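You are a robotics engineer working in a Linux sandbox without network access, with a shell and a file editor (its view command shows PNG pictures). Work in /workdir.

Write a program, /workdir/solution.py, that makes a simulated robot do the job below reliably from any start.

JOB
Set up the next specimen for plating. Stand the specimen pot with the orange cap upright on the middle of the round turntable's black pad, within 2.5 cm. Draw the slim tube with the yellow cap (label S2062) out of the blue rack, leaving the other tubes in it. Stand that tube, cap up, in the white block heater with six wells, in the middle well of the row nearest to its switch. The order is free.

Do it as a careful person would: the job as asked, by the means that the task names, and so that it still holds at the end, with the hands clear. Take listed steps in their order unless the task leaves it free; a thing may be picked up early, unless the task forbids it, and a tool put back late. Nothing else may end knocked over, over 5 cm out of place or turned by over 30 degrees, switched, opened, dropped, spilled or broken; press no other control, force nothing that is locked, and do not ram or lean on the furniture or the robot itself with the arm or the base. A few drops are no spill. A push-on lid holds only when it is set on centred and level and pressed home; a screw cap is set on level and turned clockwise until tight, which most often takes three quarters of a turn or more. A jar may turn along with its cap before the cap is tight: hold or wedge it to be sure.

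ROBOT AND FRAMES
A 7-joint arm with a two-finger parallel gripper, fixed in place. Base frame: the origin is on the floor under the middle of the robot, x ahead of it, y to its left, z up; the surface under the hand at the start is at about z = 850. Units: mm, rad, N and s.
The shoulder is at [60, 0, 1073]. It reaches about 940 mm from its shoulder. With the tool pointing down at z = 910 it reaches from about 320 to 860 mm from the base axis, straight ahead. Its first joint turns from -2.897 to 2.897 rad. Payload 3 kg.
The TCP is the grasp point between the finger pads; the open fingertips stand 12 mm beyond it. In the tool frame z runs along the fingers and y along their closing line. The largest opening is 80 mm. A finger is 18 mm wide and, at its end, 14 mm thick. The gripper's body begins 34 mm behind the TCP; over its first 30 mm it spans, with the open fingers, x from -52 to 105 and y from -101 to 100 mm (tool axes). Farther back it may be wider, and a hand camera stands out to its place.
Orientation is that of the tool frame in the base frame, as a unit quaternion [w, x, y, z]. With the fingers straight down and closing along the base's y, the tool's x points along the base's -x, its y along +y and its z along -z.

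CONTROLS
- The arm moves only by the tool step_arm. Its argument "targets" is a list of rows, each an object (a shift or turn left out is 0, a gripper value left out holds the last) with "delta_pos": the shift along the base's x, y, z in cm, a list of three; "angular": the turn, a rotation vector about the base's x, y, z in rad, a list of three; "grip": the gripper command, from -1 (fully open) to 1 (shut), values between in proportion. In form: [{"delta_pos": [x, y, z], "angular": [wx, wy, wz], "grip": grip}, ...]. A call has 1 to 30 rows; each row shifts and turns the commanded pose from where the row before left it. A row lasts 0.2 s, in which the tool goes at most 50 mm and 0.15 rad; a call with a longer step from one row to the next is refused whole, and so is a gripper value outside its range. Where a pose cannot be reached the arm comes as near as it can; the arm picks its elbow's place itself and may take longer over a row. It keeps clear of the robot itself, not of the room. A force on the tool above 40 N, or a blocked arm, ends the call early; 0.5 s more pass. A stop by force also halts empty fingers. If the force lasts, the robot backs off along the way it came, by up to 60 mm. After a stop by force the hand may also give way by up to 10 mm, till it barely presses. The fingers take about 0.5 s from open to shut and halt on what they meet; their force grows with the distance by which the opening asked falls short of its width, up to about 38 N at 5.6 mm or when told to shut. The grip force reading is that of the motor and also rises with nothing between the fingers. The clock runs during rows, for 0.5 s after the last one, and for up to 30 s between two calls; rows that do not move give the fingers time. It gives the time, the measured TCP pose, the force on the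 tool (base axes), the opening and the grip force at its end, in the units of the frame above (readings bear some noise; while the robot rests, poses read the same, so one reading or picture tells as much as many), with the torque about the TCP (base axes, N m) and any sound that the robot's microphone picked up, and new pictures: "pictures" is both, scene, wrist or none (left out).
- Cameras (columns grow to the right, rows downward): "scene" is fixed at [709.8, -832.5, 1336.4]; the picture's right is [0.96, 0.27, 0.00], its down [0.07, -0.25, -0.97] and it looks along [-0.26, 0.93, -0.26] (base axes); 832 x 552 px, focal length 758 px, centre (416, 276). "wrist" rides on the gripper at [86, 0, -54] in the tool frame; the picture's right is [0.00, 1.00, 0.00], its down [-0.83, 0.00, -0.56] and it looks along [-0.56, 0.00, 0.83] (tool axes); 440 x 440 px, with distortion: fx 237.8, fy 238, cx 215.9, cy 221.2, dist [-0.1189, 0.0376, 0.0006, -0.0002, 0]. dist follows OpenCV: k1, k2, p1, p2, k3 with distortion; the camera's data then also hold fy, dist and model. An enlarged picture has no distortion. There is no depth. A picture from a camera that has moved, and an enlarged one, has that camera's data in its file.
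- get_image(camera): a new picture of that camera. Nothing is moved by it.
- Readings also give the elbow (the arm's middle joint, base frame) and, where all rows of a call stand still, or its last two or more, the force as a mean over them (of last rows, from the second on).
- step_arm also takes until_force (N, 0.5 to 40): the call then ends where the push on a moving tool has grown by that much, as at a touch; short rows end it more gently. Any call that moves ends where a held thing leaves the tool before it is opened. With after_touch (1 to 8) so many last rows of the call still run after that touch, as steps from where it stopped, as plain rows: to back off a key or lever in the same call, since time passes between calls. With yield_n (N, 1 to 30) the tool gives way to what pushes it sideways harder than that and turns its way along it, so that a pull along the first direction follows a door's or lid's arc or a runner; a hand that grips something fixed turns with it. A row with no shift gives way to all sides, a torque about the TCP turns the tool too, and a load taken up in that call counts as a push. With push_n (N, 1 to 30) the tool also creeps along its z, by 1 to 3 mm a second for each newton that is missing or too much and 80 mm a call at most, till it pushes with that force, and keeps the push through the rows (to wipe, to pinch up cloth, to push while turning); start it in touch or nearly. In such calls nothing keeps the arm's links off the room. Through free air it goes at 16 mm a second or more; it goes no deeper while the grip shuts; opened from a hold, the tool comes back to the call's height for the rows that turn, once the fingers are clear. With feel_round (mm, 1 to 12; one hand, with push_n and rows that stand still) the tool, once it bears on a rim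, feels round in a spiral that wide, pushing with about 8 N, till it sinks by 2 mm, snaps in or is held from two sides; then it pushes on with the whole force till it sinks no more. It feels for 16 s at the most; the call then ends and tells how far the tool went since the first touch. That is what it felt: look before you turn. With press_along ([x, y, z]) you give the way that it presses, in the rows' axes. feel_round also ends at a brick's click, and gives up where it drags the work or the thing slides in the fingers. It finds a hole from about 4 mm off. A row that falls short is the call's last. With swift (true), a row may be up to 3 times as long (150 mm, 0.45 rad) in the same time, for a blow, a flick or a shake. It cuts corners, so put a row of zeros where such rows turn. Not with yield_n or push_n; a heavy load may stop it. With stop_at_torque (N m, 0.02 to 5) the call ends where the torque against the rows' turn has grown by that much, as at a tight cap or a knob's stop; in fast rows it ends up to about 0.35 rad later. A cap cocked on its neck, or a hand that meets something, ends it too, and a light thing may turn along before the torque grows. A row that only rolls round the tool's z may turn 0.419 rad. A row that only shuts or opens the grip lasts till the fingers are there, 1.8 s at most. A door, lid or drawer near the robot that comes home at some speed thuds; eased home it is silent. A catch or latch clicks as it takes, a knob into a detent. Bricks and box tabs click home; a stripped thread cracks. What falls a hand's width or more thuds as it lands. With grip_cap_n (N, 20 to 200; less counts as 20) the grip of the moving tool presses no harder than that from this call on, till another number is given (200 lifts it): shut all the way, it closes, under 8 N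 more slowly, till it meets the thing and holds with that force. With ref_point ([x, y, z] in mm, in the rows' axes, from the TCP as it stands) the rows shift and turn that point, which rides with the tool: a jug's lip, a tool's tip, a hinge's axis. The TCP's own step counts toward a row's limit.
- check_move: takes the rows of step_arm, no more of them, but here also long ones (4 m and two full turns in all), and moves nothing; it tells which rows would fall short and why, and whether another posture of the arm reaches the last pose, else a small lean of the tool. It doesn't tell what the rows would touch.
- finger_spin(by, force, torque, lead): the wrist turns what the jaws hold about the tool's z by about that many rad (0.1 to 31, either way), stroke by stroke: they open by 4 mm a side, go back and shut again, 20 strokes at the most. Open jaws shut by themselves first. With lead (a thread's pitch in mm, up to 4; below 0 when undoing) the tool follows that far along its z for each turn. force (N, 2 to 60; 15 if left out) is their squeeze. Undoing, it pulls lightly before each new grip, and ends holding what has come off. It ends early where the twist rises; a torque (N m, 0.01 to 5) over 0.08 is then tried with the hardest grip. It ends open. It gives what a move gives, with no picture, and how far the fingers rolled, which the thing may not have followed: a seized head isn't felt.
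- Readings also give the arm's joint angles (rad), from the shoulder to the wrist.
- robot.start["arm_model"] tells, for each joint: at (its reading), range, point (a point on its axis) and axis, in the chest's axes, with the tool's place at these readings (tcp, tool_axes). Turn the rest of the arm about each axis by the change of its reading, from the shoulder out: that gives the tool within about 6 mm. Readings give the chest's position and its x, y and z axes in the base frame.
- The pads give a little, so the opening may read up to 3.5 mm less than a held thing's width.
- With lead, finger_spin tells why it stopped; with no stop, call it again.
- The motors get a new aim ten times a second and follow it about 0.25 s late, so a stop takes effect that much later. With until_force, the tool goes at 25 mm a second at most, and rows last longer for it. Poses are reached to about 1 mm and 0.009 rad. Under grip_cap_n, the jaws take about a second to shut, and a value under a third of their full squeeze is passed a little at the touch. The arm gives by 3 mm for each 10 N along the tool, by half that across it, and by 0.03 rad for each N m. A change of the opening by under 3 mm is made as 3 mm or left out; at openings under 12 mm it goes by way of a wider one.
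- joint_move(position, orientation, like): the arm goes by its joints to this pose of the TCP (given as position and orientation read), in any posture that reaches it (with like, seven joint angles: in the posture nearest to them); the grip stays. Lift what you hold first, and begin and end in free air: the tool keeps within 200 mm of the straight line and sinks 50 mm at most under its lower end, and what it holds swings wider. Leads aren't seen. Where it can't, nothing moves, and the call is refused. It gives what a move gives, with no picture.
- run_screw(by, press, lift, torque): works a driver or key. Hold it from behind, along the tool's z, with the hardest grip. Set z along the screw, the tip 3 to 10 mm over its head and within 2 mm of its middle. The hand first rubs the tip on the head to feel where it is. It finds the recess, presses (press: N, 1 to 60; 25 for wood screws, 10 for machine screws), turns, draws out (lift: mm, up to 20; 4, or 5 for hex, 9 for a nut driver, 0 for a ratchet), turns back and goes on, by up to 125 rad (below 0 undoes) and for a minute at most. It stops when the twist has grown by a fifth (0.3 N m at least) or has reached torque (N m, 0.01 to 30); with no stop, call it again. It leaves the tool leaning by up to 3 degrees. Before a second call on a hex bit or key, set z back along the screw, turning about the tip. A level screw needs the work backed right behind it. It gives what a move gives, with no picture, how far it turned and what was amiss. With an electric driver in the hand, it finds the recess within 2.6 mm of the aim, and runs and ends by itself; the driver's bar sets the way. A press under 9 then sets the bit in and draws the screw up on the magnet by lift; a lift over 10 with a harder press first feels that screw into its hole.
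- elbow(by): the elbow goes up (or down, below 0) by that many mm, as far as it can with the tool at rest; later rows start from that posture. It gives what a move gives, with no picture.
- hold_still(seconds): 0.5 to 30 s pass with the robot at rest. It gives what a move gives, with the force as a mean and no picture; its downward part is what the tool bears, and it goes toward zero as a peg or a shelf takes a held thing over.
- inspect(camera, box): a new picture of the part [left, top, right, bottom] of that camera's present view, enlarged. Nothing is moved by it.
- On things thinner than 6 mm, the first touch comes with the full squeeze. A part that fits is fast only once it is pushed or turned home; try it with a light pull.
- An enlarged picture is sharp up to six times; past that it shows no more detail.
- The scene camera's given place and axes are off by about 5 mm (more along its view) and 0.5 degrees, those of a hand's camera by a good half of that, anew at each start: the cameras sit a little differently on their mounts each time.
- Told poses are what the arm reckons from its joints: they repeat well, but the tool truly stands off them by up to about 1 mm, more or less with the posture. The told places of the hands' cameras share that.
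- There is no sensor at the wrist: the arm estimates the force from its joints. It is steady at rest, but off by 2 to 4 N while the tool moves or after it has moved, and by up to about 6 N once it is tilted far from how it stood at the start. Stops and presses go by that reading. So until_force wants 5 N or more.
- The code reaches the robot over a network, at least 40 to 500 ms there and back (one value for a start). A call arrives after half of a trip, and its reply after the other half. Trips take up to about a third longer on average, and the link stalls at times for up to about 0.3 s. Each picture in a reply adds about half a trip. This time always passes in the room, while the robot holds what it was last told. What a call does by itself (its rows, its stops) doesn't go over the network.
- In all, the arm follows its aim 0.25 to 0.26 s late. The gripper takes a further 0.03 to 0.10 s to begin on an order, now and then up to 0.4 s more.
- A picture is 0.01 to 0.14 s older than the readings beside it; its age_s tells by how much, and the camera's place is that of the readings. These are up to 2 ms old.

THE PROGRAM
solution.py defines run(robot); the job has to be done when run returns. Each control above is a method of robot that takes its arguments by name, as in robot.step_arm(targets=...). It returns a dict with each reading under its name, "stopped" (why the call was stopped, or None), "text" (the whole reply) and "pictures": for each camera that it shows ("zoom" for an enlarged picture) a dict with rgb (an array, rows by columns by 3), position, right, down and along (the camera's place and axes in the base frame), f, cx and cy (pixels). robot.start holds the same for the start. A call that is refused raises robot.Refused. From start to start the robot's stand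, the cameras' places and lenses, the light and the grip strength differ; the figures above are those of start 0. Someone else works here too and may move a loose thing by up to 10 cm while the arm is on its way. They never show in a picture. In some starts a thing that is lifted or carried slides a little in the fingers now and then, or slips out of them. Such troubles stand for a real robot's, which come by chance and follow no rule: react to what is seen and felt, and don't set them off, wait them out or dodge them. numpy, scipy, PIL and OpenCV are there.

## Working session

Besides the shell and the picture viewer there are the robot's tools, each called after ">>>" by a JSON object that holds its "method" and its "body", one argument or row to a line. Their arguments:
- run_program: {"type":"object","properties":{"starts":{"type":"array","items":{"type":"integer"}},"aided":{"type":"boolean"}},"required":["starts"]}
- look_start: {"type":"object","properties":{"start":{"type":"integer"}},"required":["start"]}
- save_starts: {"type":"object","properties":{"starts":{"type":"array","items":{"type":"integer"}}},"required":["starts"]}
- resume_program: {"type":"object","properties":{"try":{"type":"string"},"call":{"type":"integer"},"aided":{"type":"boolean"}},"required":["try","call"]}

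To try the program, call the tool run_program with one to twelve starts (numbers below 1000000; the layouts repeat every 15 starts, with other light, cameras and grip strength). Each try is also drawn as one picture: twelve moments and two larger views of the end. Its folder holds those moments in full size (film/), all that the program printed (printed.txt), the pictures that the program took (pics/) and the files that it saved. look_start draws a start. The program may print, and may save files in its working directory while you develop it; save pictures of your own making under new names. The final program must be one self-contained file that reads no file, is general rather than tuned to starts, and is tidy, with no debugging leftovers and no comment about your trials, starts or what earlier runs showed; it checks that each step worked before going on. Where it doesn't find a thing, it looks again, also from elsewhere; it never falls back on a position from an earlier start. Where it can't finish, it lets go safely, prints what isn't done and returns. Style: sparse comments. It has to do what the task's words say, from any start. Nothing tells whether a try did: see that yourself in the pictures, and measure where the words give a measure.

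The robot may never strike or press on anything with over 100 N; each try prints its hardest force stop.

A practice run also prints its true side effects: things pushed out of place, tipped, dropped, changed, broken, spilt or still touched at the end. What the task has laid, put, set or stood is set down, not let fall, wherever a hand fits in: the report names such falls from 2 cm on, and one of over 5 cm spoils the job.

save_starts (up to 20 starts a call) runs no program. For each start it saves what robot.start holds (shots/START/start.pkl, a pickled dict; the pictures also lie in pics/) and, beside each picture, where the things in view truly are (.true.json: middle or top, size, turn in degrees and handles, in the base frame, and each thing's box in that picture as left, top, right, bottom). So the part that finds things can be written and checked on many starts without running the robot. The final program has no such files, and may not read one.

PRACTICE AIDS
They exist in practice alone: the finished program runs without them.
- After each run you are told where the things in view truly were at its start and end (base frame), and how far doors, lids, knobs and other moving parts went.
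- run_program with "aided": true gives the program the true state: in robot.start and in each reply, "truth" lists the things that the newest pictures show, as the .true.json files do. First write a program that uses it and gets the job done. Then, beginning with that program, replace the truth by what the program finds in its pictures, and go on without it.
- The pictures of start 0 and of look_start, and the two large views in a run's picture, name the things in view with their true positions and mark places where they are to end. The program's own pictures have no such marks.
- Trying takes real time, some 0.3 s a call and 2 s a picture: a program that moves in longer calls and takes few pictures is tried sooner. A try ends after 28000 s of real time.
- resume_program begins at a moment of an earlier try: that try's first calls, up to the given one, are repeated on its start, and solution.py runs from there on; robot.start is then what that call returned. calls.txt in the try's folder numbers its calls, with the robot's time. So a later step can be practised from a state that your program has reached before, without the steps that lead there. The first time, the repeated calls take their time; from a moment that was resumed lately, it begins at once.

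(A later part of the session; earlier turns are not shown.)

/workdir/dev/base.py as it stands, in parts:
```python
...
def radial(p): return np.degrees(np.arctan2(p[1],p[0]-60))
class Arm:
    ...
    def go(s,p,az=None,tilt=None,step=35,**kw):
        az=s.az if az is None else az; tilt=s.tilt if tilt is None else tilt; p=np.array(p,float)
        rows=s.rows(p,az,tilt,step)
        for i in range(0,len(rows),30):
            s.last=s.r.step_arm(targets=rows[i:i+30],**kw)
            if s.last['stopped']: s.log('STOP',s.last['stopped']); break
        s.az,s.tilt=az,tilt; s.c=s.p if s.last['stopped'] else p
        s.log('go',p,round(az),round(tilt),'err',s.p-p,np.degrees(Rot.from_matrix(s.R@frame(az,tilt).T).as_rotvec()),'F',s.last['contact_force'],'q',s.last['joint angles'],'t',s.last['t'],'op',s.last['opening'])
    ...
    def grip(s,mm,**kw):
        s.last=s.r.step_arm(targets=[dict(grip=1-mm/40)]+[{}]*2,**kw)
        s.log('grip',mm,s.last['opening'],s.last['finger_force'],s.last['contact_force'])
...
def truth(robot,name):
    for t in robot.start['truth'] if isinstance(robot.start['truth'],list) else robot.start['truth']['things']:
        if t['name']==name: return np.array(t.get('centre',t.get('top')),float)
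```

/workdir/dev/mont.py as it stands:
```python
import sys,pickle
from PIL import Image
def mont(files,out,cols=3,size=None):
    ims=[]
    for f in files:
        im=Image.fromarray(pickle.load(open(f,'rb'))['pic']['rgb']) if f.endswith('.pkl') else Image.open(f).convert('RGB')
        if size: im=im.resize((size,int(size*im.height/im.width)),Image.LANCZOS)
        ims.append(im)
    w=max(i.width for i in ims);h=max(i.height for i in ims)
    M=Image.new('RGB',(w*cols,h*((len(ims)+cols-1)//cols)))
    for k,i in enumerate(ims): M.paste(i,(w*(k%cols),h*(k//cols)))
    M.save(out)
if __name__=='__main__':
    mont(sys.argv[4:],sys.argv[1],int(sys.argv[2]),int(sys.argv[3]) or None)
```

```bash
cd /workdir; for s in 0 4; do echo == $s; cut -c1-200 runs/005_start$s/log.txt | sed -E 's/\] \[[^]]*\] F/] F/' | cut -c1-170; done
```

```text
== 0
go [ 511.05  164.17 1200.  ] 380 36 err [-0.25 -0.07 -0.3 ] F [-0.3, -0.3, -0.4] q [1.276, -0.815, -0.77, 2.454, -0.906, 0.831, -2.515] t 6.2 op 80.1
grip 0 0.0 28.2 [-0.1, -0.3, -0.6]
grip 80 79.6 0.0 [-0.1, -0.3, -0.6]
go [ 394.25  398.34 1200.  ] 410 40 err [-0.45  0.06  0.2 ] F [1.5, -2.2, -1.6] q [1.686, -0.607, -0.742, 2.41, -0.792, 0.597, -2.58] t 12.1 op 79.6
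go [ 610.02  471.72 1060.  ] 401 36 err [ 0.28 -0.32  0.  ] F [1.1, -1.2, 0.0] q [2.859, -0.653, -2.016, 1.822, -1.093, 0.555, -2.459] t 14.8 op 79.6
go [ 314.  524. 1080.] 360 36 err [46.6 -8.9 -2.3] F [1.1, -1.6, -0.9] q [2.857, -0.386, -1.574, 2.096, -1.157, 1.082, -1.401] t 17.3 op 79.6
grip 28 28.1 0.1 [0.2, -1.5, -0.7]
go [ 319.  524. 1000.] 360 36 err [42.5 -8.9 76.1] F [-0.4, -1.0, -0.5] q [2.861, -0.389, -1.58, 2.096, -1.161, 1.079, -1.401] t 21.1 op 28.1
go [330. 524. 985.] 360 36 err [33.4 -9.1 90.3] F [0.5, -1.0, -1.1] q [2.862, -0.412, -1.578, 2.094, -1.18, 1.093, -1.396] t 23.4 op 28.1
go [330. 524. 952.] 360 36 err [ 33.9  -9.1 121.2] F [-0.1, -1.4, 0.1] q [2.857, -0.414, -1.578, 2.1, -1.185, 1.08, -1.389] t 24.2 op 28.1
grip 0 0.0 28.9 [0.1, -1.8, 0.2]
    gripped sample tube [ -1.   0. -49.] tilt 0
    gripped tube cap [-1.  0. -4.] tilt 0
go [330. 524. 985.] 360 36 err [ 34.5 -10.  121.4] F [0.2, -2.2, -1.1] q [2.786, -0.421, -1.478, 2.063, -1.148, 1.136, -1.442] t 27.2 op 0.0
    lifted sample tube [ -1.   0. -82.] tilt 0
    lifted tube cap [ -1.   0. -37.] tilt 0
go [ 330.  524. 1075.] 360 36 err [ 34.7 -10.5 121.1] F [1.2, -1.0, -0.9] q [2.606, -0.33, -1.276, 1.934, -0.976, 1.213, -1.616] t 28.6 op 0.0
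    up sample tube [  -1.    0. -172.] tilt 0
    up tube cap [  -1.    0. -127.] tilt 0
go [ 625.96  485.4  1072.  ] 401 36 err [ 33.34  -9.1  122.4 ] F [2.1, -1.8, -0.8] q [2.834, -0.88, -1.688, 1.457, -1.07, 0.953, -2.786] t 31.9 op 0.0
go [ 625.96  485.4  1062.  ] 401 36 err [ 34.34  -9.7  121.6 ] F [0.9, -0.8, 0.2] q [2.829, -0.888, -1.696, 1.477, -1.08, 0.934, -2.779] t 33.5 op 0.0
grip 34 34.0 0.0 [0.9, -0.9, 0.1]
go [ 625.96  485.4  1122.  ] 401 36 err [ 32.84 -12.1  121.2 ] F [0.3, -0.5, -0.9] q [2.854, -0.913, -1.583, 1.361, -1.112, 1.079, -2.81] t 36.5 op 34.0
go [ 500.  350. 1150.] 300 10 err [ 34.  -10.4 120.8] F [0.7, 0.8, -2.7] q [2.583, -0.414, -1.573, 1.463, -0.607, 1.679, -1.229] t 40.2 op 34.0
grip 80 80.1 0.0 [0.1, 0.7, -2.8]
go [ 559.3   150.45 1130.  ] 196 0 err [ 33.3  -10.65 122.4 ] F [0.5, 0.2, -1.6] q [1.778, -0.157, -1.389, 1.625, -0.223, 1.555, 0.03] t 46.0 op 80.1
go [ 414.  131. 1050.] 200 0 err [ 32.8 -10.  122.2] F [0.5, 0.1, -0.7] q [1.361, -0.747, -0.764, 2.267, -0.56, 1.508, 0.368] t 47.9 op 80.1
go [414. 131. 970.] 200 0 err [ 33.8 -10.3 122. ] F [-0.6, 0.7, 0.2] q [1.358, -0.733, -0.869, 2.433, -0.628, 1.319, 0.396] t 50.5 op 80.1
go [414. 131. 970.] 200 0 err [ 33.7 -10.2 122.5] F [-0.6, 0.6, 0.1] q [1.358, -0.735, -0.869, 2.433, -0.628, 1.319, 0.398] t 52.5 op 80.1
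go [414. 131. 912.] 200 0 err [ 33.5 -10.2 121.9] F [-0.4, 0.8, 0.9] q [1.372, -0.684, -0.967, 2.531, -0.681, 1.164, 0.415] t 53.9 op 80.1
grip 0 0.0 29.5 [-0.3, 0.6, 0.7]
    pot specimen pot [  0.   0. -28.] tilt 0
go [414. 131. 975.] 200 0 err [ 33.2 -10.4 122.3] F [-1.4, 0.8, -1.7] q [1.353, -0.737, -0.859, 2.426, -0.621, 1.332, 0.394] t 57.3 op 0.0
    pot specimen pot [  0.   0. -91.] tilt 0
go [658. 177. 975.] 196 0 err [ 33.3 -10.3 122.6] F [-0.6, -1.0, -1.8] q [2.538, -0.569, -2.005, 1.56, -0.595, 1.372, 0.237] t 59.8 op 0.0
go [658. 177. 935.] 196 0 err [ 33.2  -9.9 122. ] F [0.4, 0.2, 0.4] q [2.532, -0.604, -2.021, 1.63, -0.635, 1.293, 0.269] t 62.2 op 0.0
grip 80 80.1 0.1 [0.5, 0.3, 0.3]
go [ 658.  177. 1020.] 196 0 err [ 33.4 -10.4 121.5] F [0.0, -0.7, -2.6] q [2.559, -0.546, -1.997, 1.466, -0.565, 1.464, 0.208] t 65.0 op 80.1
go [ 578.  177. 1130.] 196 0 err [ 33.6 -10.2 122.4] F [0.2, 0.9, -1.3] q [2.25, -0.236, -1.766, 1.517, -0.3, 1.587, 0.11] t 66.6 op 80.1
== 4
go [ 511.05  164.17 1200.  ] 380 36 err [ 0.35  0.93 -0.5 ] F [-0.7, -1.6, 0.5] q [0.777, -0.606, -0.393, 2.505, -0.429, 0.606, -2.836] t 6.3 op 80.0
grip 0 0.0 28.6 [-0.7, -0.9, 0.5]
grip 80 80.0 0.1 [-0.5, -0.9, 0.5]
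go [ 394.25  398.34 1200.  ] 410 40 err [ 0.45  0.86 -0.4 ] F [-0.9, -2.1, 0.6] q [1.159, -0.459, -0.279, 2.454, -0.293, 0.445, -2.925] t 13.6 op 80.0
go [ 647.16  576.49 1060.  ] 404 36 err [-0.16  1.11 -0.3 ] F [-1.3, -2.4, 0.5] q [1.012, 0.651, -0.298, 1.415, 0.325, 0.483, -3.334] t 16.8 op 80.0
go [ 349.  630. 1080.] 360 36 err [ 1.3  0.1 -1.3] F [-1.3, -1.7, 2.1] q [2.135, 0.602, -1.072, 1.703, -0.08, 0.878, -1.885] t 20.9 op 80.0
grip 28 27.9 0.0 [-1.2, -1.6, 0.6]
go [ 354.  630. 1000.] 360 36 err [ 1.1  0.2 -1.7] F [-1.2, -2.0, 2.6] q [2.084, 0.705, -1.005, 1.775, -0.028, 0.73, -1.852] t 26.4 op 27.9
go [365. 630. 985.] 360 36 err [ 0.3  1.2 -1.6] F [-2.4, -2.2, 3.8] q [2.042, 0.73, -0.976, 1.766, -0.017, 0.702, -1.859] t 29.4 op 27.9
go [365. 630. 952.] 360 36 err [ 1.   0.6 -1.4] F [-0.3, -0.4, 3.1] q [2.012, 0.77, -0.935, 1.78, -0.01, 0.648, -1.836] t 31.6 op 27.9
grip 0 17.7 36.7 [-0.7, -0.3, 3.3]
    gripped sample tube [ -1.   0. -49.] tilt 0
    gripped tube cap [-1.  0. -4.] tilt 0
go [365. 630. 985.] 360 36 err [ 0.1  0.9 -1.4] F [0.1, -1.0, 1.5] q [2.044, 0.728, -0.977, 1.768, -0.016, 0.702, -1.861] t 35.3 op 17.7
    lifted sample tube [ -2.   0. -49.] tilt 0
    lifted tube cap [-2.  0. -4.] tilt 0
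go [ 365.  630. 1075.] 360 36 err [ 0.7  0.6 -1.9] F [-1.8, -1.4, 3.2] q [2.087, 0.616, -1.047, 1.689, -0.072, 0.862, -1.902] t 36.9 op 17.7
    up sample tube [ -1.   0. -49.] tilt 0
    up tube cap [-1.  0. -4.] tilt 0
go [ 662.15  591.2  1072.  ] 404 36 err [ 0.35  0.7  -1.  ] F [-2.8, -1.2, 0.1] q [1.011, 0.724, -0.325, 1.271, 0.358, 0.555, -3.33] t 39.8 op 17.7
    carried sample tube [ -1.15  -1.2  -48.  ] tilt 0
    carried tube cap [-1.15 -1.2  -3.  ] tilt 0
go [ 662.15  591.2  1062.  ] 404 36 err [ 0.65  0.7  -0.8 ] F [-1.3, 1.0, 1.5] q [1.009, 0.731, -0.321, 1.283, 0.358, 0.538, -3.33] t 40.8 op 17.7
    over sample tube [ -1.15  -1.2  -48.  ] tilt 0
    over tube cap [-1.15 -1.2  -3.  ] tilt 0
go [ 665.71  594.7  1046.  ] 404 36 err [ 0.89  1.1  -1.3 ] F [-1.0, -0.6, 1.5] q [0.997, 0.77, -0.307, 1.26, 0.36, 0.52, -3.33] t 43.1 op 17.7
    near sample tube [ -0.71  -0.7  -49.  ] tilt 0
    near tube cap [-0.71 -0.7  -3.  ] tilt 0
STOP stopped in row 6: the force on the tool changed by as much as was asked; the commanded pose now lies on the row's line, as far along as the tool got
go [665.71 594.7  992.  ] 404 36 err [0.49 1.6  4.1 ] F [-2.1, -0.2, 1.5] q [0.972, 0.82, -0.262, 1.292, 0.36, 0.433, -3.342] t 46.8 op 17.7
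    in sample tube [ -1.2  -2.3 -47.1] tilt 0
    in tube cap [-1.2 -2.3 -2.1] tilt 0
grip 34 33.7 0.1 [-2.0, -0.4, 0.6]
go [ 666.2  596.3 1056.1] 404 36 err [-0.2 -0.6 -1.7] F [-1.4, -1.4, 0.1] q [0.977, 0.756, -0.283, 1.25, 0.304, 0.546, -3.295] t 49.9 op 33.7
go [ 500.  350. 1150.] 300 10 err [-0.8 -0.8  0.1] F [-1.5, -1.5, 1.0] q [1.758, 0.037, -1.045, 1.84, -0.145, 1.321, -1.342] t 54.2 op 33.7
grip 80 80.0 0.1 [-1.5, 0.0, 1.2]
go [ 589.05  240.55 1130.  ] 204 0 err [-1.25 -0.15  1.3 ] F [-0.6, 0.0, 0.5] q [1.656, 0.223, -1.326, 1.827, 0.23, 1.269, -0.157] t 59.3 op 80.0
go [ 449.  237. 1050.] 211 0 err [-0.8 -0.6  0.7] F [1.2, -0.2, 1.4] q [1.593, -0.473, -0.977, 2.391, -0.452, 1.068, 0.353] t 62.0 op 80.0
go [449. 237. 970.] 211 0 err [-1.1 -0.6  0.9] F [-1.4, -1.5, 0.3] q [1.698, -0.314, -1.154, 2.492, -0.401, 0.819, 0.297] t 65.1 op 80.0
go [449. 237. 970.] 211 0 err [-1.1 -0.5  1.2] F [-0.7, -1.6, -0.1] q [1.696, -0.316, -1.152, 2.492, -0.403, 0.819, 0.298] t 67.8 op 80.0
go [449. 237. 912.] 211 0 err [-0.6 -0.9  1.1] F [0.6, -1.1, 0.6] q [2.023, -0.068, -1.489, 2.543, -0.122, 0.607, 0.086] t 69.3 op 80.0
grip 0 40.0 35.2 [-0.2, -0.8, -0.5]
    pot specimen pot [  0.   0. -28.] tilt 0
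go [449. 237. 975.] 211 0 err [-0.8 -0.8  1.2] F [0.1, -2.1, 1.1] q [1.676, -0.319, -1.129, 2.485, -0.396, 0.836, 0.291] t 73.6 op 40.0
    pot specimen pot [  0.   0. -28.] tilt 0
go [693. 283. 975.] 204 0 err [-1.2  0.   0.4] F [-0.9, 0.0, -0.5] q [1.11, 0.749, -0.911, 1.531, 0.625, 1.178, -0.337] t 76.6 op 40.0
    pot specimen pot [  0.   0. -28.] tilt 0
STOP stopped in row 4: the force on the tool changed by as much as was asked; the commanded pose now lies on the row's line, as far along as the tool got
go [693. 283. 935.] 204 0 err [-0.2 -0.3  9.9] F [0.2, -0.7, 0.3] q [1.091, 0.778, -0.874, 1.552, 0.642, 1.122, -0.347] t 79.3 op 40.0
    pot specimen pot [  1.2   0.3 -28.9] tilt 0
grip 80 80.0 0.1 [0.2, -0.4, -0.5]
go [ 693.  283. 1020.] 204 0 err [-0.8  0.3 -0.3] F [0.5, 0.2, 0.2] q [1.098, 0.689, -0.909, 1.485, 0.559, 1.244, -0.3] t 82.3 op 80.0
go [ 613.  283. 1130.] 204 0 err [-0.4  1.   0. ] F [0.4, -0.2, -1.5] q [1.429, 0.384, -1.126, 1.653, 0.356, 1.333, -0.173] t 85.0 op 80.0
```

```bash
cd /workdir; python3 dev/mont.py v/a.png 4 400 runs/005_start{4,6,8}/{p15,p2,p4,p6}.pkl; for s in 3 4 5 6 7 8 10 11 12; do grep -E "^grip 0 (39|40|41|38)" runs/005_start$s/log.txt; done; grep -n "t_end\|stuck" runs/005_start4/printed.txt | head
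```

```text
grip 0 41.1 25.5 [-1.9, -0.2, 1.3]
grip 0 40.0 35.2 [-0.2, -0.8, -0.5]
grip 0 40.6 34.8 [0.6, 2.5, 1.4]
grip 0 41.1 20.6 [-0.6, 1.9, 0.9]
grip 0 40.9 28.7 [1.9, 0.8, -0.7]
grip 0 40.3 30.4 [-0.4, -1.1, 0.0]
grip 0 40.9 29.9 [0.5, 0.8, -0.6]
grip 0 40.3 23.8 [-0.9, 0.1, 0.1]
grip 0 40.6 26.6 [1.4, 0.6, -1.2]
```

View /workdir/v/a.png

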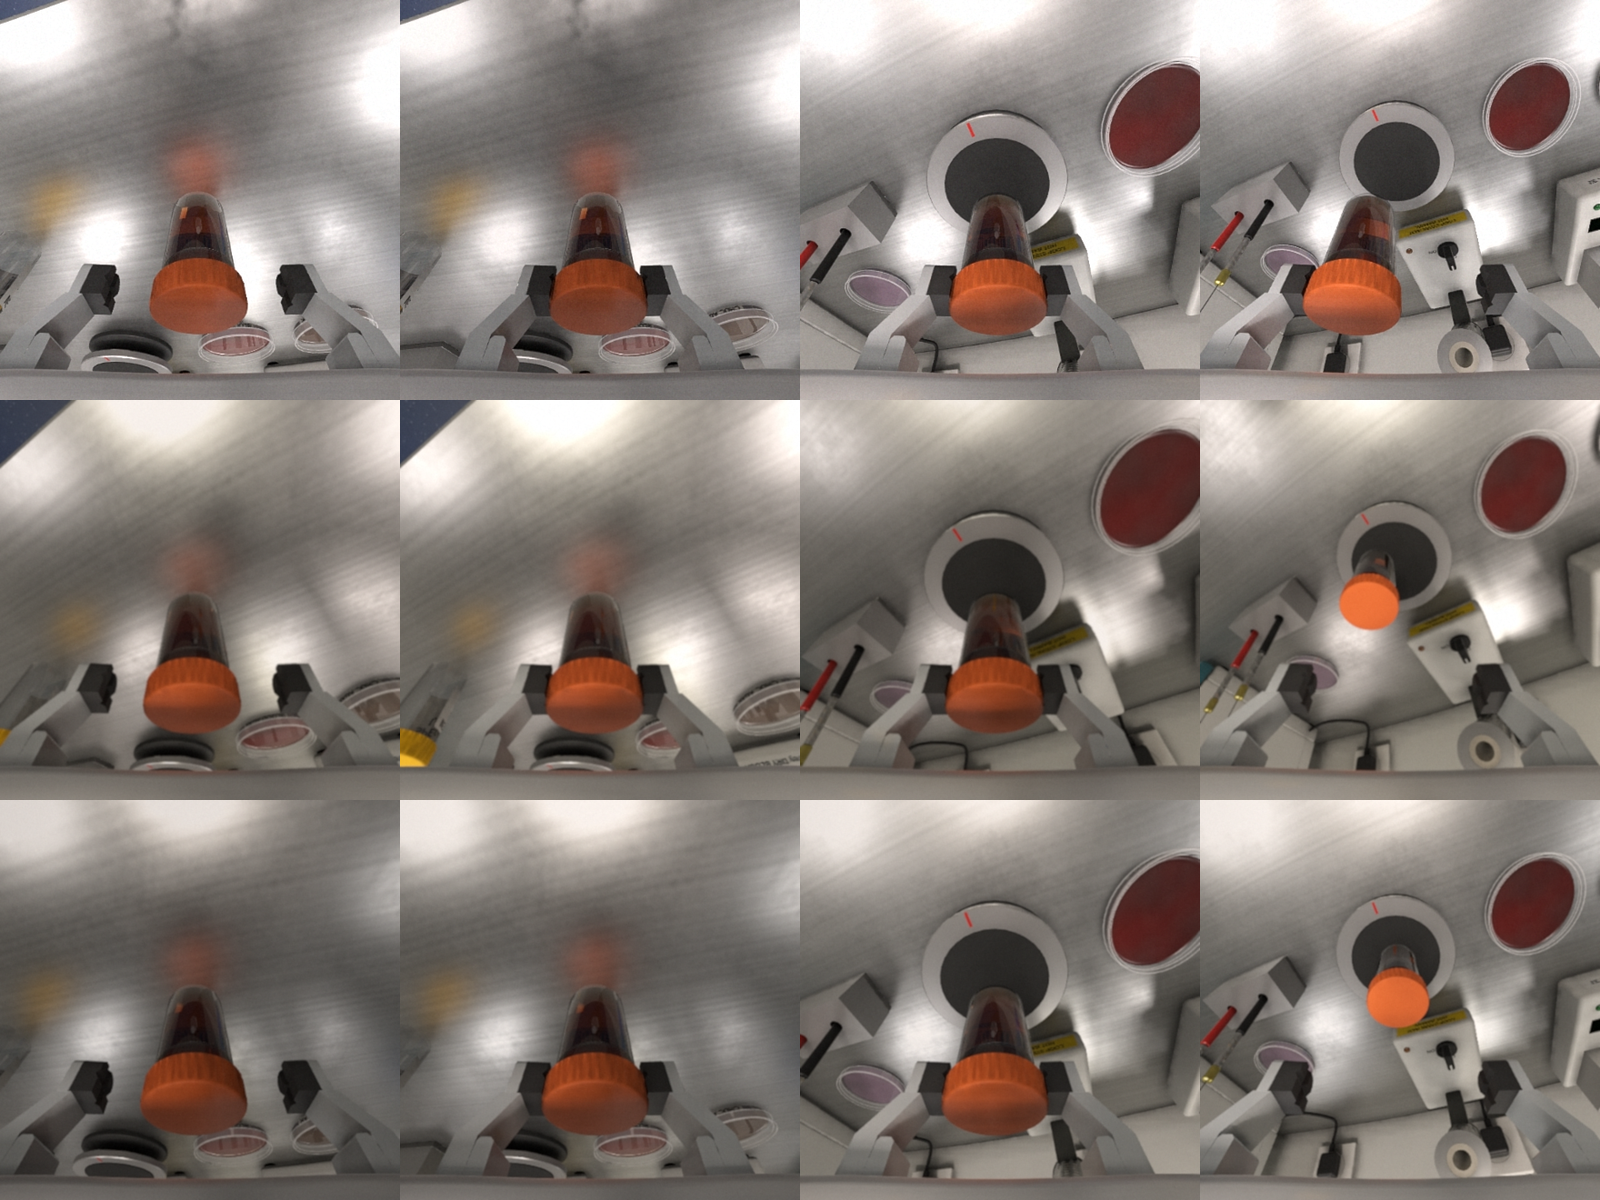

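```bash
cd /workdir; for s in 5 7 13; do echo == $s; grep ^go runs/005_start$s/log.txt | head -13 | sed -E 's/err.* q/q/; s/ t .*//' ; done
cat > dev/e4.py <<'EOF'
def now(a,name):
    r=a.r.hold_still(seconds=0.5)
    t=[t for t in r['truth'] if t['name']==name][0]; return np.array(t['centre']),t['tilt']
def run(robot):
    a=Arm(robot)
    pot=truth(robot,'specimen pot')
    a.go([pot[0],pot[1],1050],180+radial(pot),0)
    for z,mm,name in [(893,0,'body full'),(912,39,'cap light'),(918,0,'cap high')]:
      out=[]
      for k in range(5):
        pot,_=now(a,'specimen pot')
        if pot[2]>890: break
        a.go([pot[0],pot[1],960],180+radial(pot)+k*7); a.go([pot[0],pot[1],z],step=20); a.grip(mm)
        o=(a.last['opening'],a.last['finger_force'])
        a.go([pot[0],pot[1],z+30]); p1,t=now(a,'specimen pot'); a.go([pot[0],pot[1],z-8],until_force=6); a.grip(80)
        p2,t2=now(a,'specimen pot'); out.append((o,int(p1[2]-pot[2]),t,round(float(np.linalg.norm(p2-pot)))))
        a.go([pot[0],pot[1],960])
      print(name,out)
EOF
cat dev/base.py dev/e4.py > solution.py
```

```text
== 5
go [ 511.05  164.17 1200.  ] 380 36 q [0.974, -0.67, -0.562, 2.491, -0.613, 0.668, -2.707]
go [ 394.25  398.34 1200.  ] 410 40 q [1.368, -0.503, -0.476, 2.445, -0.482, 0.485, -2.796]
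go [ 576.14  505.51 1060.  ] 404 36 q [1.328, 0.374, -0.571, 1.899, 0.494, 0.328, -3.482]
go [ 278.  559. 1080.] 360 36 q [2.702, 0.681, -1.543, 2.059, 0.122, 0.833, -1.962]
go [ 283.  559. 1000.] 360 36 q [2.578, 0.733, -1.368, 2.128, 0.173, 0.674, -1.929]
go [294. 559. 985.] 360 36 q [2.524, 0.74, -1.323, 2.129, 0.178, 0.635, -1.934]
go [294. 559. 952.] 360 36 q [2.475, 0.782, -1.255, 2.138, 0.22, 0.579, -1.93]
go [294. 559. 985.] 360 36 q [2.524, 0.74, -1.325, 2.128, 0.18, 0.635, -1.936]
go [ 294.  559. 1075.] 360 36 q [2.649, 0.679, -1.517, 2.053, 0.129, 0.808, -1.988]
go [ 591.14  520.2  1072.  ] 404 36 q [1.262, 0.408, -0.518, 1.81, 0.456, 0.363, -3.449]
go [ 591.14  520.2  1062.  ] 404 36 q [1.25, 0.419, -0.503, 1.817, 0.468, 0.346, -3.459]
go [ 594.71  523.7  1046.  ] 404 36 q [1.236, 0.457, -0.485, 1.803, 0.501, 0.328, -3.482]
go [594.71 523.7  992.  ] 404 36 q [1.075, 0.501, -0.298, 1.829, 0.429, 0.218, -3.447]
== 7
go [ 511.05  164.17 1200.  ] 380 36 q [0.67, -0.592, -0.298, 2.515, -0.33, 0.583, -2.901]
go [ 394.25  398.34 1200.  ] 410 40 q [1.051, -0.454, -0.175, 2.461, -0.169, 0.435, -3.016]
go [ 610.02  471.72 1060.  ] 401 36 q [0.951, 0.335, -0.246, 1.904, 0.215, 0.286, -3.295]
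go [ 314.  524. 1080.] 360 36 q [1.859, 0.028, -0.604, 2.107, -0.744, 0.944, -1.456]
go [ 319.  524. 1000.] 360 36 q [1.887, 0.168, -0.679, 2.176, -0.75, 0.75, -1.375]
go [330. 524. 985.] 360 36 q [1.857, 0.213, -0.677, 2.175, -0.742, 0.702, -1.382]
go [330. 524. 952.] 360 36 q [1.833, 0.281, -0.663, 2.187, -0.75, 0.63, -1.339]
go [330. 524. 985.] 360 36 q [1.834, 0.209, -0.654, 2.175, -0.75, 0.705, -1.377]
go [ 330.  524. 1075.] 360 36 q [1.831, 0.052, -0.613, 2.1, -0.737, 0.909, -1.482]
go [ 625.96  485.4  1072.  ] 401 36 q [0.956, 0.38, -0.262, 1.805, 0.236, 0.344, -3.297]
go [ 625.96  485.4  1062.  ] 401 36 q [0.951, 0.393, -0.255, 1.812, 0.236, 0.325, -3.297]
go [ 629.76  488.65 1046.  ] 401 36 q [0.935, 0.426, -0.237, 1.801, 0.246, 0.3, -3.306]
go [629.76 488.65 992.  ] 401 36 q [0.887, 0.496, -0.176, 1.824, 0.264, 0.204, -3.327]
== 13
go [ 511.05  164.17 1200.  ] 380 36 q [1.618, -1.119, -0.906, 2.416, -1.225, 1.15, -2.34]
go [ 394.25  398.34 1200.  ] 410 40 q [2.1, -0.925, -0.976, 2.358, -1.204, 0.915, -2.353]
go [ 680.12  472.84 1060.  ] 397 36 q [2.859, -1.047, -1.794, 1.552, -1.417, 0.862, -2.461]
go [ 385.  524. 1080.] 360 36 q [2.855, -0.829, -1.578, 1.946, -1.517, 1.243, -1.585]
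go [ 390.  524. 1000.] 360 36 q [2.857, -0.833, -1.588, 1.95, -1.525, 1.234, -1.581]
go [401. 524. 985.] 360 36 q [2.861, -0.834, -1.597, 1.946, -1.527, 1.234, -1.576]
go [401. 524. 952.] 360 36 q [2.857, -0.864, -1.592, 1.955, -1.557, 1.241, -1.564]
go [401. 524. 985.] 360 36 q [2.838, -0.834, -1.543, 1.927, -1.51, 1.265, -1.604]
go [ 401.  524. 1075.] 360 36 q [2.826, -0.792, -1.419, 1.801, -1.403, 1.377, -1.728]
go [ 696.82  485.57 1072.  ] 397 36 q [2.859, -0.998, -1.559, 1.489, -1.414, 1.134, -2.386]
go [ 696.82  485.57 1062.  ] 397 36 q [2.852, -1.004, -1.569, 1.51, -1.424, 1.117, -2.37]
go [ 696.82  485.57 1122.  ] 397 36 q [2.857, -0.991, -1.557, 1.482, -1.403, 1.14, -2.393]
go [ 500.  350. 1150.] 300 10 q [2.473, -0.621, -1.274, 1.716, -0.702, 1.775, -0.789]
```

>>> {"method": "run_program", "body": {
  "starts": [4,6,1],
  "aided": true
}}

```text
start 4: the program ran to its end; ended at 146 s after 102 calls; force stops 0; side effects: reject/cap is still touched; picture: runs/006_start4/film.png
truly, at the start (base frame, mm): specimen pot middle [449.0, 237.0, 884.0], turned 135.0 degrees; turntable's pad top [693.0, 283.0, 882.0], turned 135.0 degrees; sample tube middle [364.0, 630.0, 903.0], turned -32.0 degrees; block heater's middle front well top [665.0, 594.0, 900.0], turned 135.0 degrees; pot cap middle [555.0, 131.0, 915.0], turned 135.0 degrees; specimen pot middle [555.0, 131.0, 884.0], turned 135.0 degrees; pot cap middle [449.0, 237.0, 915.0], turned 135.0 degrees
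truly, at the end (base frame, mm): specimen pot middle [434.0, 246.0, 931.0], turned 134.0 degrees; turntable's pad top [693.0, 283.0, 882.0], turned 135.0 degrees; sample tube middle [364.0, 630.0, 903.0], turned -32.0 degrees; block heater's middle front well top [665.0, 594.0, 900.0], turned 135.0 degrees; pot cap middle [433.0, 245.0, 962.0], turned 134.0 degrees; pot cap middle [555.0, 131.0, 915.0], turned 135.0 degrees; specimen pot middle [555.0, 131.0, 884.0], turned 135.0 degrees; petri dish lid middle [594.0, 382.0, 861.0], turned -45.0 degrees; blood agar dish middle [594.0, 382.0, 857.0], turned -45.0 degrees; petri dish lid middle [509.0, 460.0, 861.0], turned -20.0 degrees; chocolate agar dish middle [509.0, 460.0, 857.0], turned -20.0 degrees; turntable disc middle [693.0, 283.0, 877.0], turned to 0.0 degrees (shut 0.0, open 360.0); plate turntable middle [693.0, 283.0, 860.0], turned -45.0 degrees; wire loop middle [784.0, 179.0, 960.0], turned 135.0 degrees; tube cap middle [415.0, 579.0, 948.0], turned -21.0 degrees; sample tube middle [415.0, 579.0, 903.0], turned -21.0 degrees
truly, parts that move: turntable disc turns from 0 (shut) to 360 (open) degrees: 0 at the start, 0 to 0 on the way, 0 at the end
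body full [((33.8, 36.8), 30, 0, 0), ((34.5, 37.3), 30, 0, 1), ((34.8, 37.1), 30, 0, 1), ((34.6, 36.8), 29, 0, 0), ((33.8, 37.1), 30, 0, 0)]
cap light [((40.6, 7.3), 30, 0, 1), ((41.1, 11.4), 30, 0, 1), ((41.3, 11.1), 30, 0, 0), ((41.1, 6.4), 30, 0, 1), ((40.6, 5.8), 30, 0, 19)]
cap high []

start 6: the program ran to its end; ended at 185 s after 151 calls; force stops 0; side effects: none; picture: runs/006_start6/film.png
truly, at the start (base frame, mm): specimen pot middle [484.0, 131.0, 884.0], turned 135.0 degrees; turntable's pad top [728.0, 177.0, 882.0], turned 135.0 degrees; sample tube middle [400.0, 524.0, 903.0], turned -32.0 degrees; block heater's middle front well top [700.0, 488.0, 900.0], turned 135.0 degrees; tube cap middle [400.0, 473.0, 948.0], turned -54.0 degrees; tube cap middle [450.0, 473.0, 948.0], turned -21.0 degrees; pot cap middle [484.0, 131.0, 915.0], turned 135.0 degrees; tube cap middle [374.0, 499.0, 948.0], turned -65.0 degrees; tube cap middle [400.0, 524.0, 948.0], turned -32.0 degrees; sample tube middle [400.0, 473.0, 903.0], turned -54.0 degrees; sample tube middle [450.0, 473.0, 903.0], turned -21.0 degrees; petri dish lid middle [544.0, 354.0, 861.0], turned -20.0 degrees; tube cap middle [374.0, 549.0, 948.0], turned -43.0 degrees; sample tube middle [374.0, 499.0, 903.0], turned -65.0 degrees; chocolate agar dish middle [544.0, 354.0, 857.0], turned -20.0 degrees; blue tube rack middle [400.0, 499.0, 875.0], turned -45.0 degrees
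truly, at the end (base frame, mm): specimen pot middle [466.0, 165.0, 884.0], turned 133.0 degrees; turntable's pad top [728.0, 177.0, 882.0], turned 135.0 degrees; sample tube middle [400.0, 524.0, 903.0], turned -32.0 degrees; block heater's middle front well top [700.0, 488.0, 900.0], turned 135.0 degrees; pot cap middle [466.0, 165.0, 915.0], turned 133.0 degrees; pot cap middle [590.0, 25.0, 915.0], turned 135.0 degrees; specimen pot middle [590.0, 25.0, 884.0], turned 135.0 degrees; petri dish lid middle [629.0, 276.0, 861.0], turned -45.0 degrees; blood agar dish middle [629.0, 276.0, 857.0], turned -45.0 degrees; petri dish lid middle [544.0, 354.0, 861.0], turned -20.0 degrees; chocolate agar dish middle [544.0, 354.0, 857.0], turned -20.0 degrees; turntable disc middle [728.0, 177.0, 877.0], turned to 0.0 degrees (shut 0.0, open 360.0); plate turntable middle [728.0, 177.0, 860.0], turned -45.0 degrees; tube cap middle [450.0, 473.0, 948.0], turned -21.0 degrees; sample tube middle [450.0, 473.0, 903.0], turned -21.0 degrees; tube cap middle [400.0, 473.0, 948.0], turned -54.0 degrees
truly, parts that move: turntable disc turns from 0 (shut) to 360 (open) degrees: 0 at the start, 0 to 0 on the way, 0 at the end
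body full [((34.8, 20.9), 30, 0, 1), ((33.7, 21.1), 20, 0, 20), ((34.8, 21.0), 30, 0, 0), ((34.8, 21.2), 30, 0, 0), ((34.4, 20.6), 30, 0, 0)]
cap light [((41.1, 6.3), 30, 0, 0), ((40.7, 3.8), 30, 0, 0), ((41.4, 6.3), 30, 0, 0), ((41.4, 8.6), 30, 0, 0), ((41.1, 6.1), 30, 0, 1)]
cap high [((40.7, 20.8), 30, 0, 2), ((40.3, 20.9), 30, 0, 1), ((40.7, 20.9), 30, 0, 1), ((41.1, 20.9), 30, 0, 1), ((40.7, 20.6), 31, 0, 0)]

start 1: the program ran to its end; ended at 188 s after 151 calls; force stops 0; side effects: none; picture: runs/006_start1/film.png
truly, at the start (base frame, mm): specimen pot middle [484.0, 272.0, 884.0], turned 135.0 degrees; turntable's pad top [728.0, 318.0, 882.0], turned 135.0 degrees; sample tube middle [400.0, 665.0, 903.0], turned -32.0 degrees; block heater's middle front well top [700.0, 629.0, 900.0], turned 135.0 degrees; pot cap middle [590.0, 166.0, 915.0], turned 135.0 degrees; pot cap middle [484.0, 272.0, 915.0], turned 135.0 degrees; specimen pot middle [590.0, 166.0, 884.0], turned 135.0 degrees; wire loop middle [820.0, 215.0, 960.0], turned 135.0 degrees; wire loop middle [851.0, 183.0, 960.0], turned 135.0 degrees
truly, at the end (base frame, mm): specimen pot middle [498.0, 263.0, 884.0], turned 134.0 degrees; turntable's pad top [728.0, 318.0, 882.0], turned 135.0 degrees; sample tube middle [400.0, 665.0, 903.0], turned -32.0 degrees; block heater's middle front well top [700.0, 629.0, 900.0], turned 135.0 degrees; pot cap middle [498.0, 263.0, 915.0], turned 134.0 degrees; pot cap middle [590.0, 166.0, 915.0], turned 135.0 degrees; specimen pot middle [590.0, 166.0, 884.0], turned 135.0 degrees; petri dish lid middle [629.0, 417.0, 861.0], turned -45.0 degrees; blood agar dish middle [629.0, 417.0, 857.0], turned -45.0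 degrees; turntable disc middle [728.0, 318.0, 877.0], turned to 0.0 degrees (shut 0.0, open 360.0); petri dish lid middle [544.0, 495.0, 861.0], turned -20.0 degrees; plate turntable middle [728.0, 318.0, 860.0], turned -45.0 degrees; chocolate agar dish middle [544.0, 495.0, 857.0], turned -20.0 degrees; steriliser switch middle [803.0, 421.0, 897.0], turned to 0.0 degrees (shut 0.0, open 90.0); loop stand middle [831.0, 194.0, 872.0], turned -45.0 degrees; tube cap middle [450.0, 614.0, 948.0], turned -21.0 degrees
truly, parts that move: turntable disc turns from 0 (shut) to 360 (open) degrees: 0 at the start, 0 to 0 on the way, 0 at the end; steriliser switch turns from 0 (shut) to 90 (open) degrees: 0 at the start, 0 to 0 on the way, 0 at the end
body full [((34.0, 43.3), 30, 0, 1), ((34.4, 43.6), 30, 0, 0), ((34.8, 42.9), 30, 0, 1), ((34.4, 42.9), 30, 0, 0), ((33.6, 43.1), 30, 0, 0)]
cap light [((40.4, 7.3), 30, 0, 0), ((41.2, 12.7), 30, 0, 1), ((41.2, 12.9), 29, 0, 18), ((40.8, 12.6), 30, 0, 0), ((40.8, 6.7), 30, 0, 0)]
cap high [((40.4, 42.9), 29, 0, 0), ((40.4, 43.0), 29, 0, 1), ((40.8, 42.3), 30, 0, 1), ((40.4, 42.8), 30, 0, 1), ((40.4, 42.9), 30, 0, 0)]
```

```bash
cd /workdir; sed -E 's/\] \[[^]]*\] F/] F/; s/ q \[[^]]*\]//' runs/006_start6/log.txt | cut -c1-120 | sed -n 2,34p; grep -c . runs/006_start6/log.txt;  grep -E "^go.* 960" runs/006_start6/log.txt | cut -c1-22 | uniq | tr '\n' ' '
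```

```text
go [484. 131. 960.] 197 0 err [ 0.4 -0.4  0.3] F [0.3, 0.3, 0.9] t 4.2 op 79.9
go [484. 131. 893.] 197 0 err [ 0.   0.2 -0.7] F [0.1, 0.0, 1.3] t 5.6 op 79.9
grip 0 34.8 20.9 [-0.6, 0.3, 0.7]
go [484. 131. 923.] 197 0 err [ 0.  -0.5 -0.3] F [0.4, -1.1, 0.2] t 7.8 op 34.8
STOP stopped in row 2: the force on the tool changed by as much as was asked; the commanded pose now lies on the row's l
go [484. 131. 885.] 197 0 err [ 0.7 -0.7  7.1] F [0.3, 0.3, 1.7] t 11.0 op 34.8
grip 80 79.9 0.0 [0.0, 0.3, 1.0]
go [484. 131. 960.] 197 0 err [-0.4 -0.1  0. ] F [-1.4, -0.7, -0.7] t 14.5 op 79.9
go [485. 131. 960.] 204 0 err [-0.5  0.1  0.1] F [-0.4, 1.6, 1.0] t 16.3 op 79.9
go [485. 131. 893.] 204 0 err [0.1 0.3 0.2] F [-0.8, 1.5, -0.3] t 17.7 op 79.9
grip 0 33.7 21.1 [-1.0, 1.7, 0.2]
go [485. 131. 923.] 204 0 err [ 0.   0.1 -0.2] F [0.4, -0.7, -1.6] t 20.2 op 34.0
STOP stopped in row 2: the force on the tool changed by as much as was asked; the commanded pose now lies on the row's l
go [485. 131. 885.] 204 0 err [ 0.   0.4 17.5] F [-1.0, -0.6, 1.5] t 23.0 op 33.7
grip 80 79.5 0.1 [-0.6, -0.5, 0.1]
go [485. 131. 960.] 204 0 err [-0.8 -0.2 -0.4] F [-0.5, 1.3, -0.9] t 26.7 op 79.5
go [469. 165. 960.] 216 0 err [-0.6 -0.1 -0.3] F [-0.9, 0.1, 0.8] t 28.7 op 79.5
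go [469. 165. 893.] 216 0 err [0.  0.  0.1] F [-1.1, 0.3, 1.6] t 30.1 op 79.5
grip 0 34.8 21.0 [-1.0, 0.3, 1.4]
go [469. 165. 923.] 216 0 err [ 0.  -0.2  0.1] F [-1.1, -0.5, -0.7] t 32.5 op 34.8
STOP stopped in row 2: the force on the tool changed by as much as was asked; the commanded pose now lies on the row's l
go [469. 165. 885.] 216 0 err [ 0.  -0.2  8.1] F [-0.9, 0.0, 1.0] t 35.7 op 34.8
grip 80 79.9 0.0 [-0.9, -0.1, 0.7]
go [469. 165. 960.] 216 0 err [-0.1 -0.3 -0.7] F [0.0, 0.5, -0.4] t 39.1 op 79.9
go [469. 165. 960.] 223 0 err [ 0.  -0.3  0.1] F [-1.9, 1.7, 0.0] t 41.0 op 79.9
go [469. 165. 893.] 223 0 err [ 0.4  0.3 -0.4] F [-0.2, -0.5, 0.7] t 42.4 op 79.9
grip 0 34.8 21.2 [-0.8, -0.7, 0.7]
go [469. 165. 923.] 223 0 err [ 0.   0.1 -0.3] F [-0.1, 0.3, -0.9] t 44.7 op 34.8
STOP stopped in row 2: the force on the tool changed by as much as was asked; the commanded pose now lies on the row's l
go [469. 165. 885.] 223 0 err [-0.1  0.1  7.9] F [-0.5, 0.3, 1.3] t 47.9 op 34.8
grip 80 79.9 0.1 [-0.4, 0.3, 0.5]
go [469. 165. 960.] 223 0 err [-0.7  0.2 -0.1] F [0.2, 1.3, -1.2] t 51.4 op 79.9
go [469. 165. 960.] 230 0 err [-0.4  0.  -0.4] F [-0.1, -0.5, -0.3] t 53.2 op 79.9
121
go [484. 131. 960.] 19 go [485. 131. 960.] 20 go [469. 165. 960.] 21 go [469. 165. 960.] 22 go [469. 165. 960.] 23 go [469. 165. 960.] 20 go [469. 165. 960.] 21 go [469. 165. 960.] 22 go [469. 165. 960.] 23 go [468. 164. 960.] 20 go [468. 166. 960.] 20 go [467. 166. 960.] 21 go [467. 165. 960.] 22 go [466. 165. 960.] 23 
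```

```bash
cd /workdir; for s in 3 4 5 6 7 8 10 11 12; do echo "$s: $(grep -E "sample tube|specimen pot" runs/005_start$s/log.txt | sed -E 's/sample tube|specimen pot//; s/ +/ /g; s/\[ ?(\S+) (\S+) (\S+) ?\]/\3/; s/tilt /t/' | tr '\n' ' ')"; done
cat > dev/m2.py <<'EOF'
import sys; sys.path.insert(0,'dev')
from base import *
ms=[]
for s in range(15):
    d=pickle.load(open(f'shots/{s}/start.pkl','rb')); w=d['pictures']['wrist']; m=d['arm_model']
    R=np.array(m['tool_axes']).T; p=np.array(m['tcp'])+[0,0,1073]
    ms.append(np.r_[R.T@(w['position']-p),R.T@w['along'],R.T@w['right'],w['along']])
np.set_printoptions(precision=4)
print(np.mean(ms,0));print(np.std(ms,0))
EOF
python3 dev/m2.py; python3 dev/mont.py v/a.png 6 270 runs/005_start{0,3,4,5,6,7,8,9,10,11,12,13}/f0.pkl
```

```text
3:  gripped -49. t0  lifted -49. t0  up -49. t0  carried -49. t0  over -49. t0  near -49. t0  in -49.9 t0  pot -28. t0  pot -28. t0  pot -28. t0  pot -27.9 t0 
4:  gripped -49. t0  lifted -49. t0  up -49. t0  carried -48. t0  over -48. t0  near -49. t0  in -47.1 t0  pot -28. t0  pot -28. t0  pot -28. t0  pot -28.9 t0 
5:  gripped -49. t1  lifted -49. t1  up -49. t1  carried -49. t1  over -49. t1  near -50. t1  in -48.9 t1  pot -28. t0  pot -28. t0  pot -28. t0  pot -28.5 t0 
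6:  gripped -49. t1  lifted -49. t0  up -48. t0  carried -49. t1  over -48. t1  near -48. t1  in -49. t0  pot -28. t0  pot -28. t0  pot -28. t0  pot -29.2 t0 
7:  gripped -49. t0  lifted -49. t0  up -49. t0  carried -49. t0  over -49. t0  near -47. t0  in -49.1 t0  pot -28. t0  pot -28. t0  pot -28. t1  pot -28.8 t1 
8:  gripped -49. t1  lifted -48. t1  up -48. t1  carried -48. t1  over -48. t1  near -48. t1  in -48.2 t1  pot -28. t0  pot -28. t0  pot -28. t0  pot -28.7 t0 
10:  gripped -49. t0  lifted -49. t0  up -48. t0  carried -49. t0  over -49. t0  near -48. t0  in -47.8 t0  pot -28. t0  pot -27. t0  pot -29. t0  pot -28.9 t0 
11:  gripped -49. t1  lifted -50. t1  up -49. t1  carried -49. t1  over -49. t1  near -47. t1  in -47.8 t1  pot -28. t0  pot -28. t0  pot -28. t0  pot -28.3 t0 
12:  gripped -49. t1  lifted -49. t1  up -49. t1  carried -49. t0  over -49. t1  near -48. t0  in -48.1 t1  pot -28. t0  pot -27. t0  pot -28. t0  pot -28.5 t0 
[ 86.3332  -0.2113 -54.7812  -0.5626  -0.0001   0.8267  -0.0005   1.      -0.0002   0.5628  -0.0001  -0.8266]
[0.4594 0.414  0.1403 0.0005 0.0008 0.0003 0.0004 0.     0.0009 0.0007 0.0013 0.0005]
```

View /workdir/v/a.png

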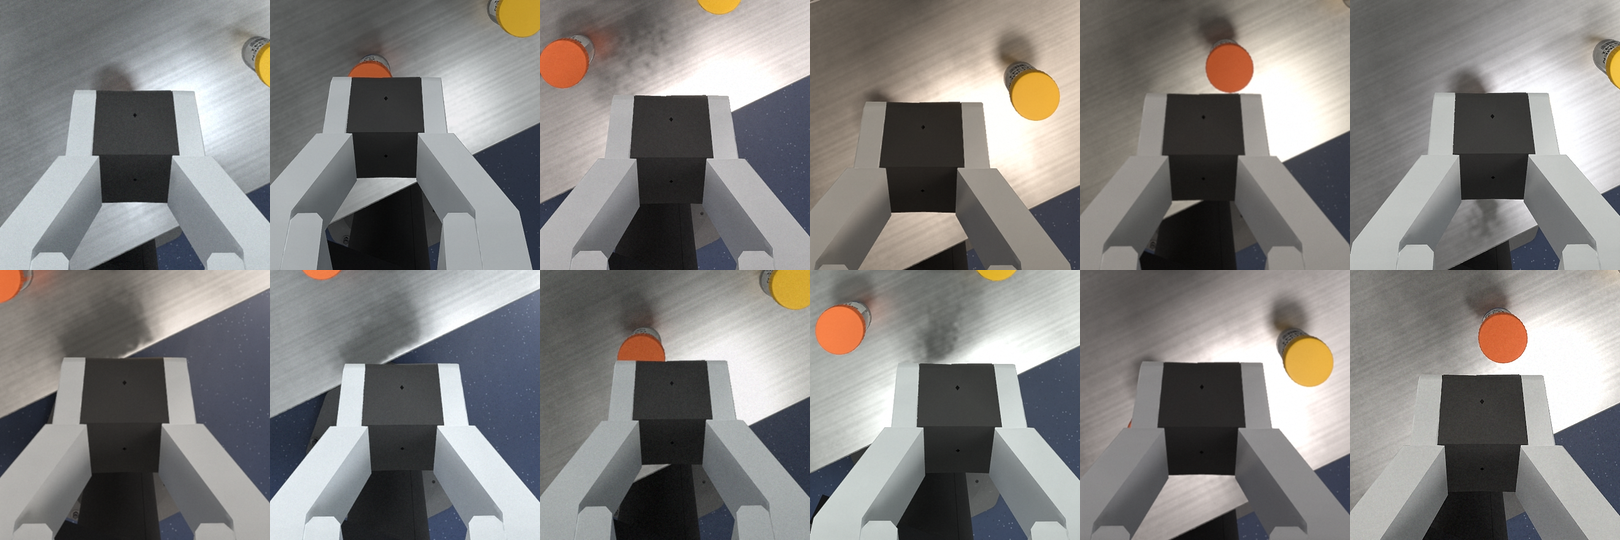

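```bash
cd /workdir; python3 dev/mont.py v/a.png 5 330 runs/005_start{3,4,5,6,7,8,10,11,12}/w0zz.pkl runs/005_start3/w0z.pkl runs/005_start{3,6,8,10,13}/f80.pkl runs/005_start{3,6,8,9,13}/s1.pkl
```

```text
(no output)
```

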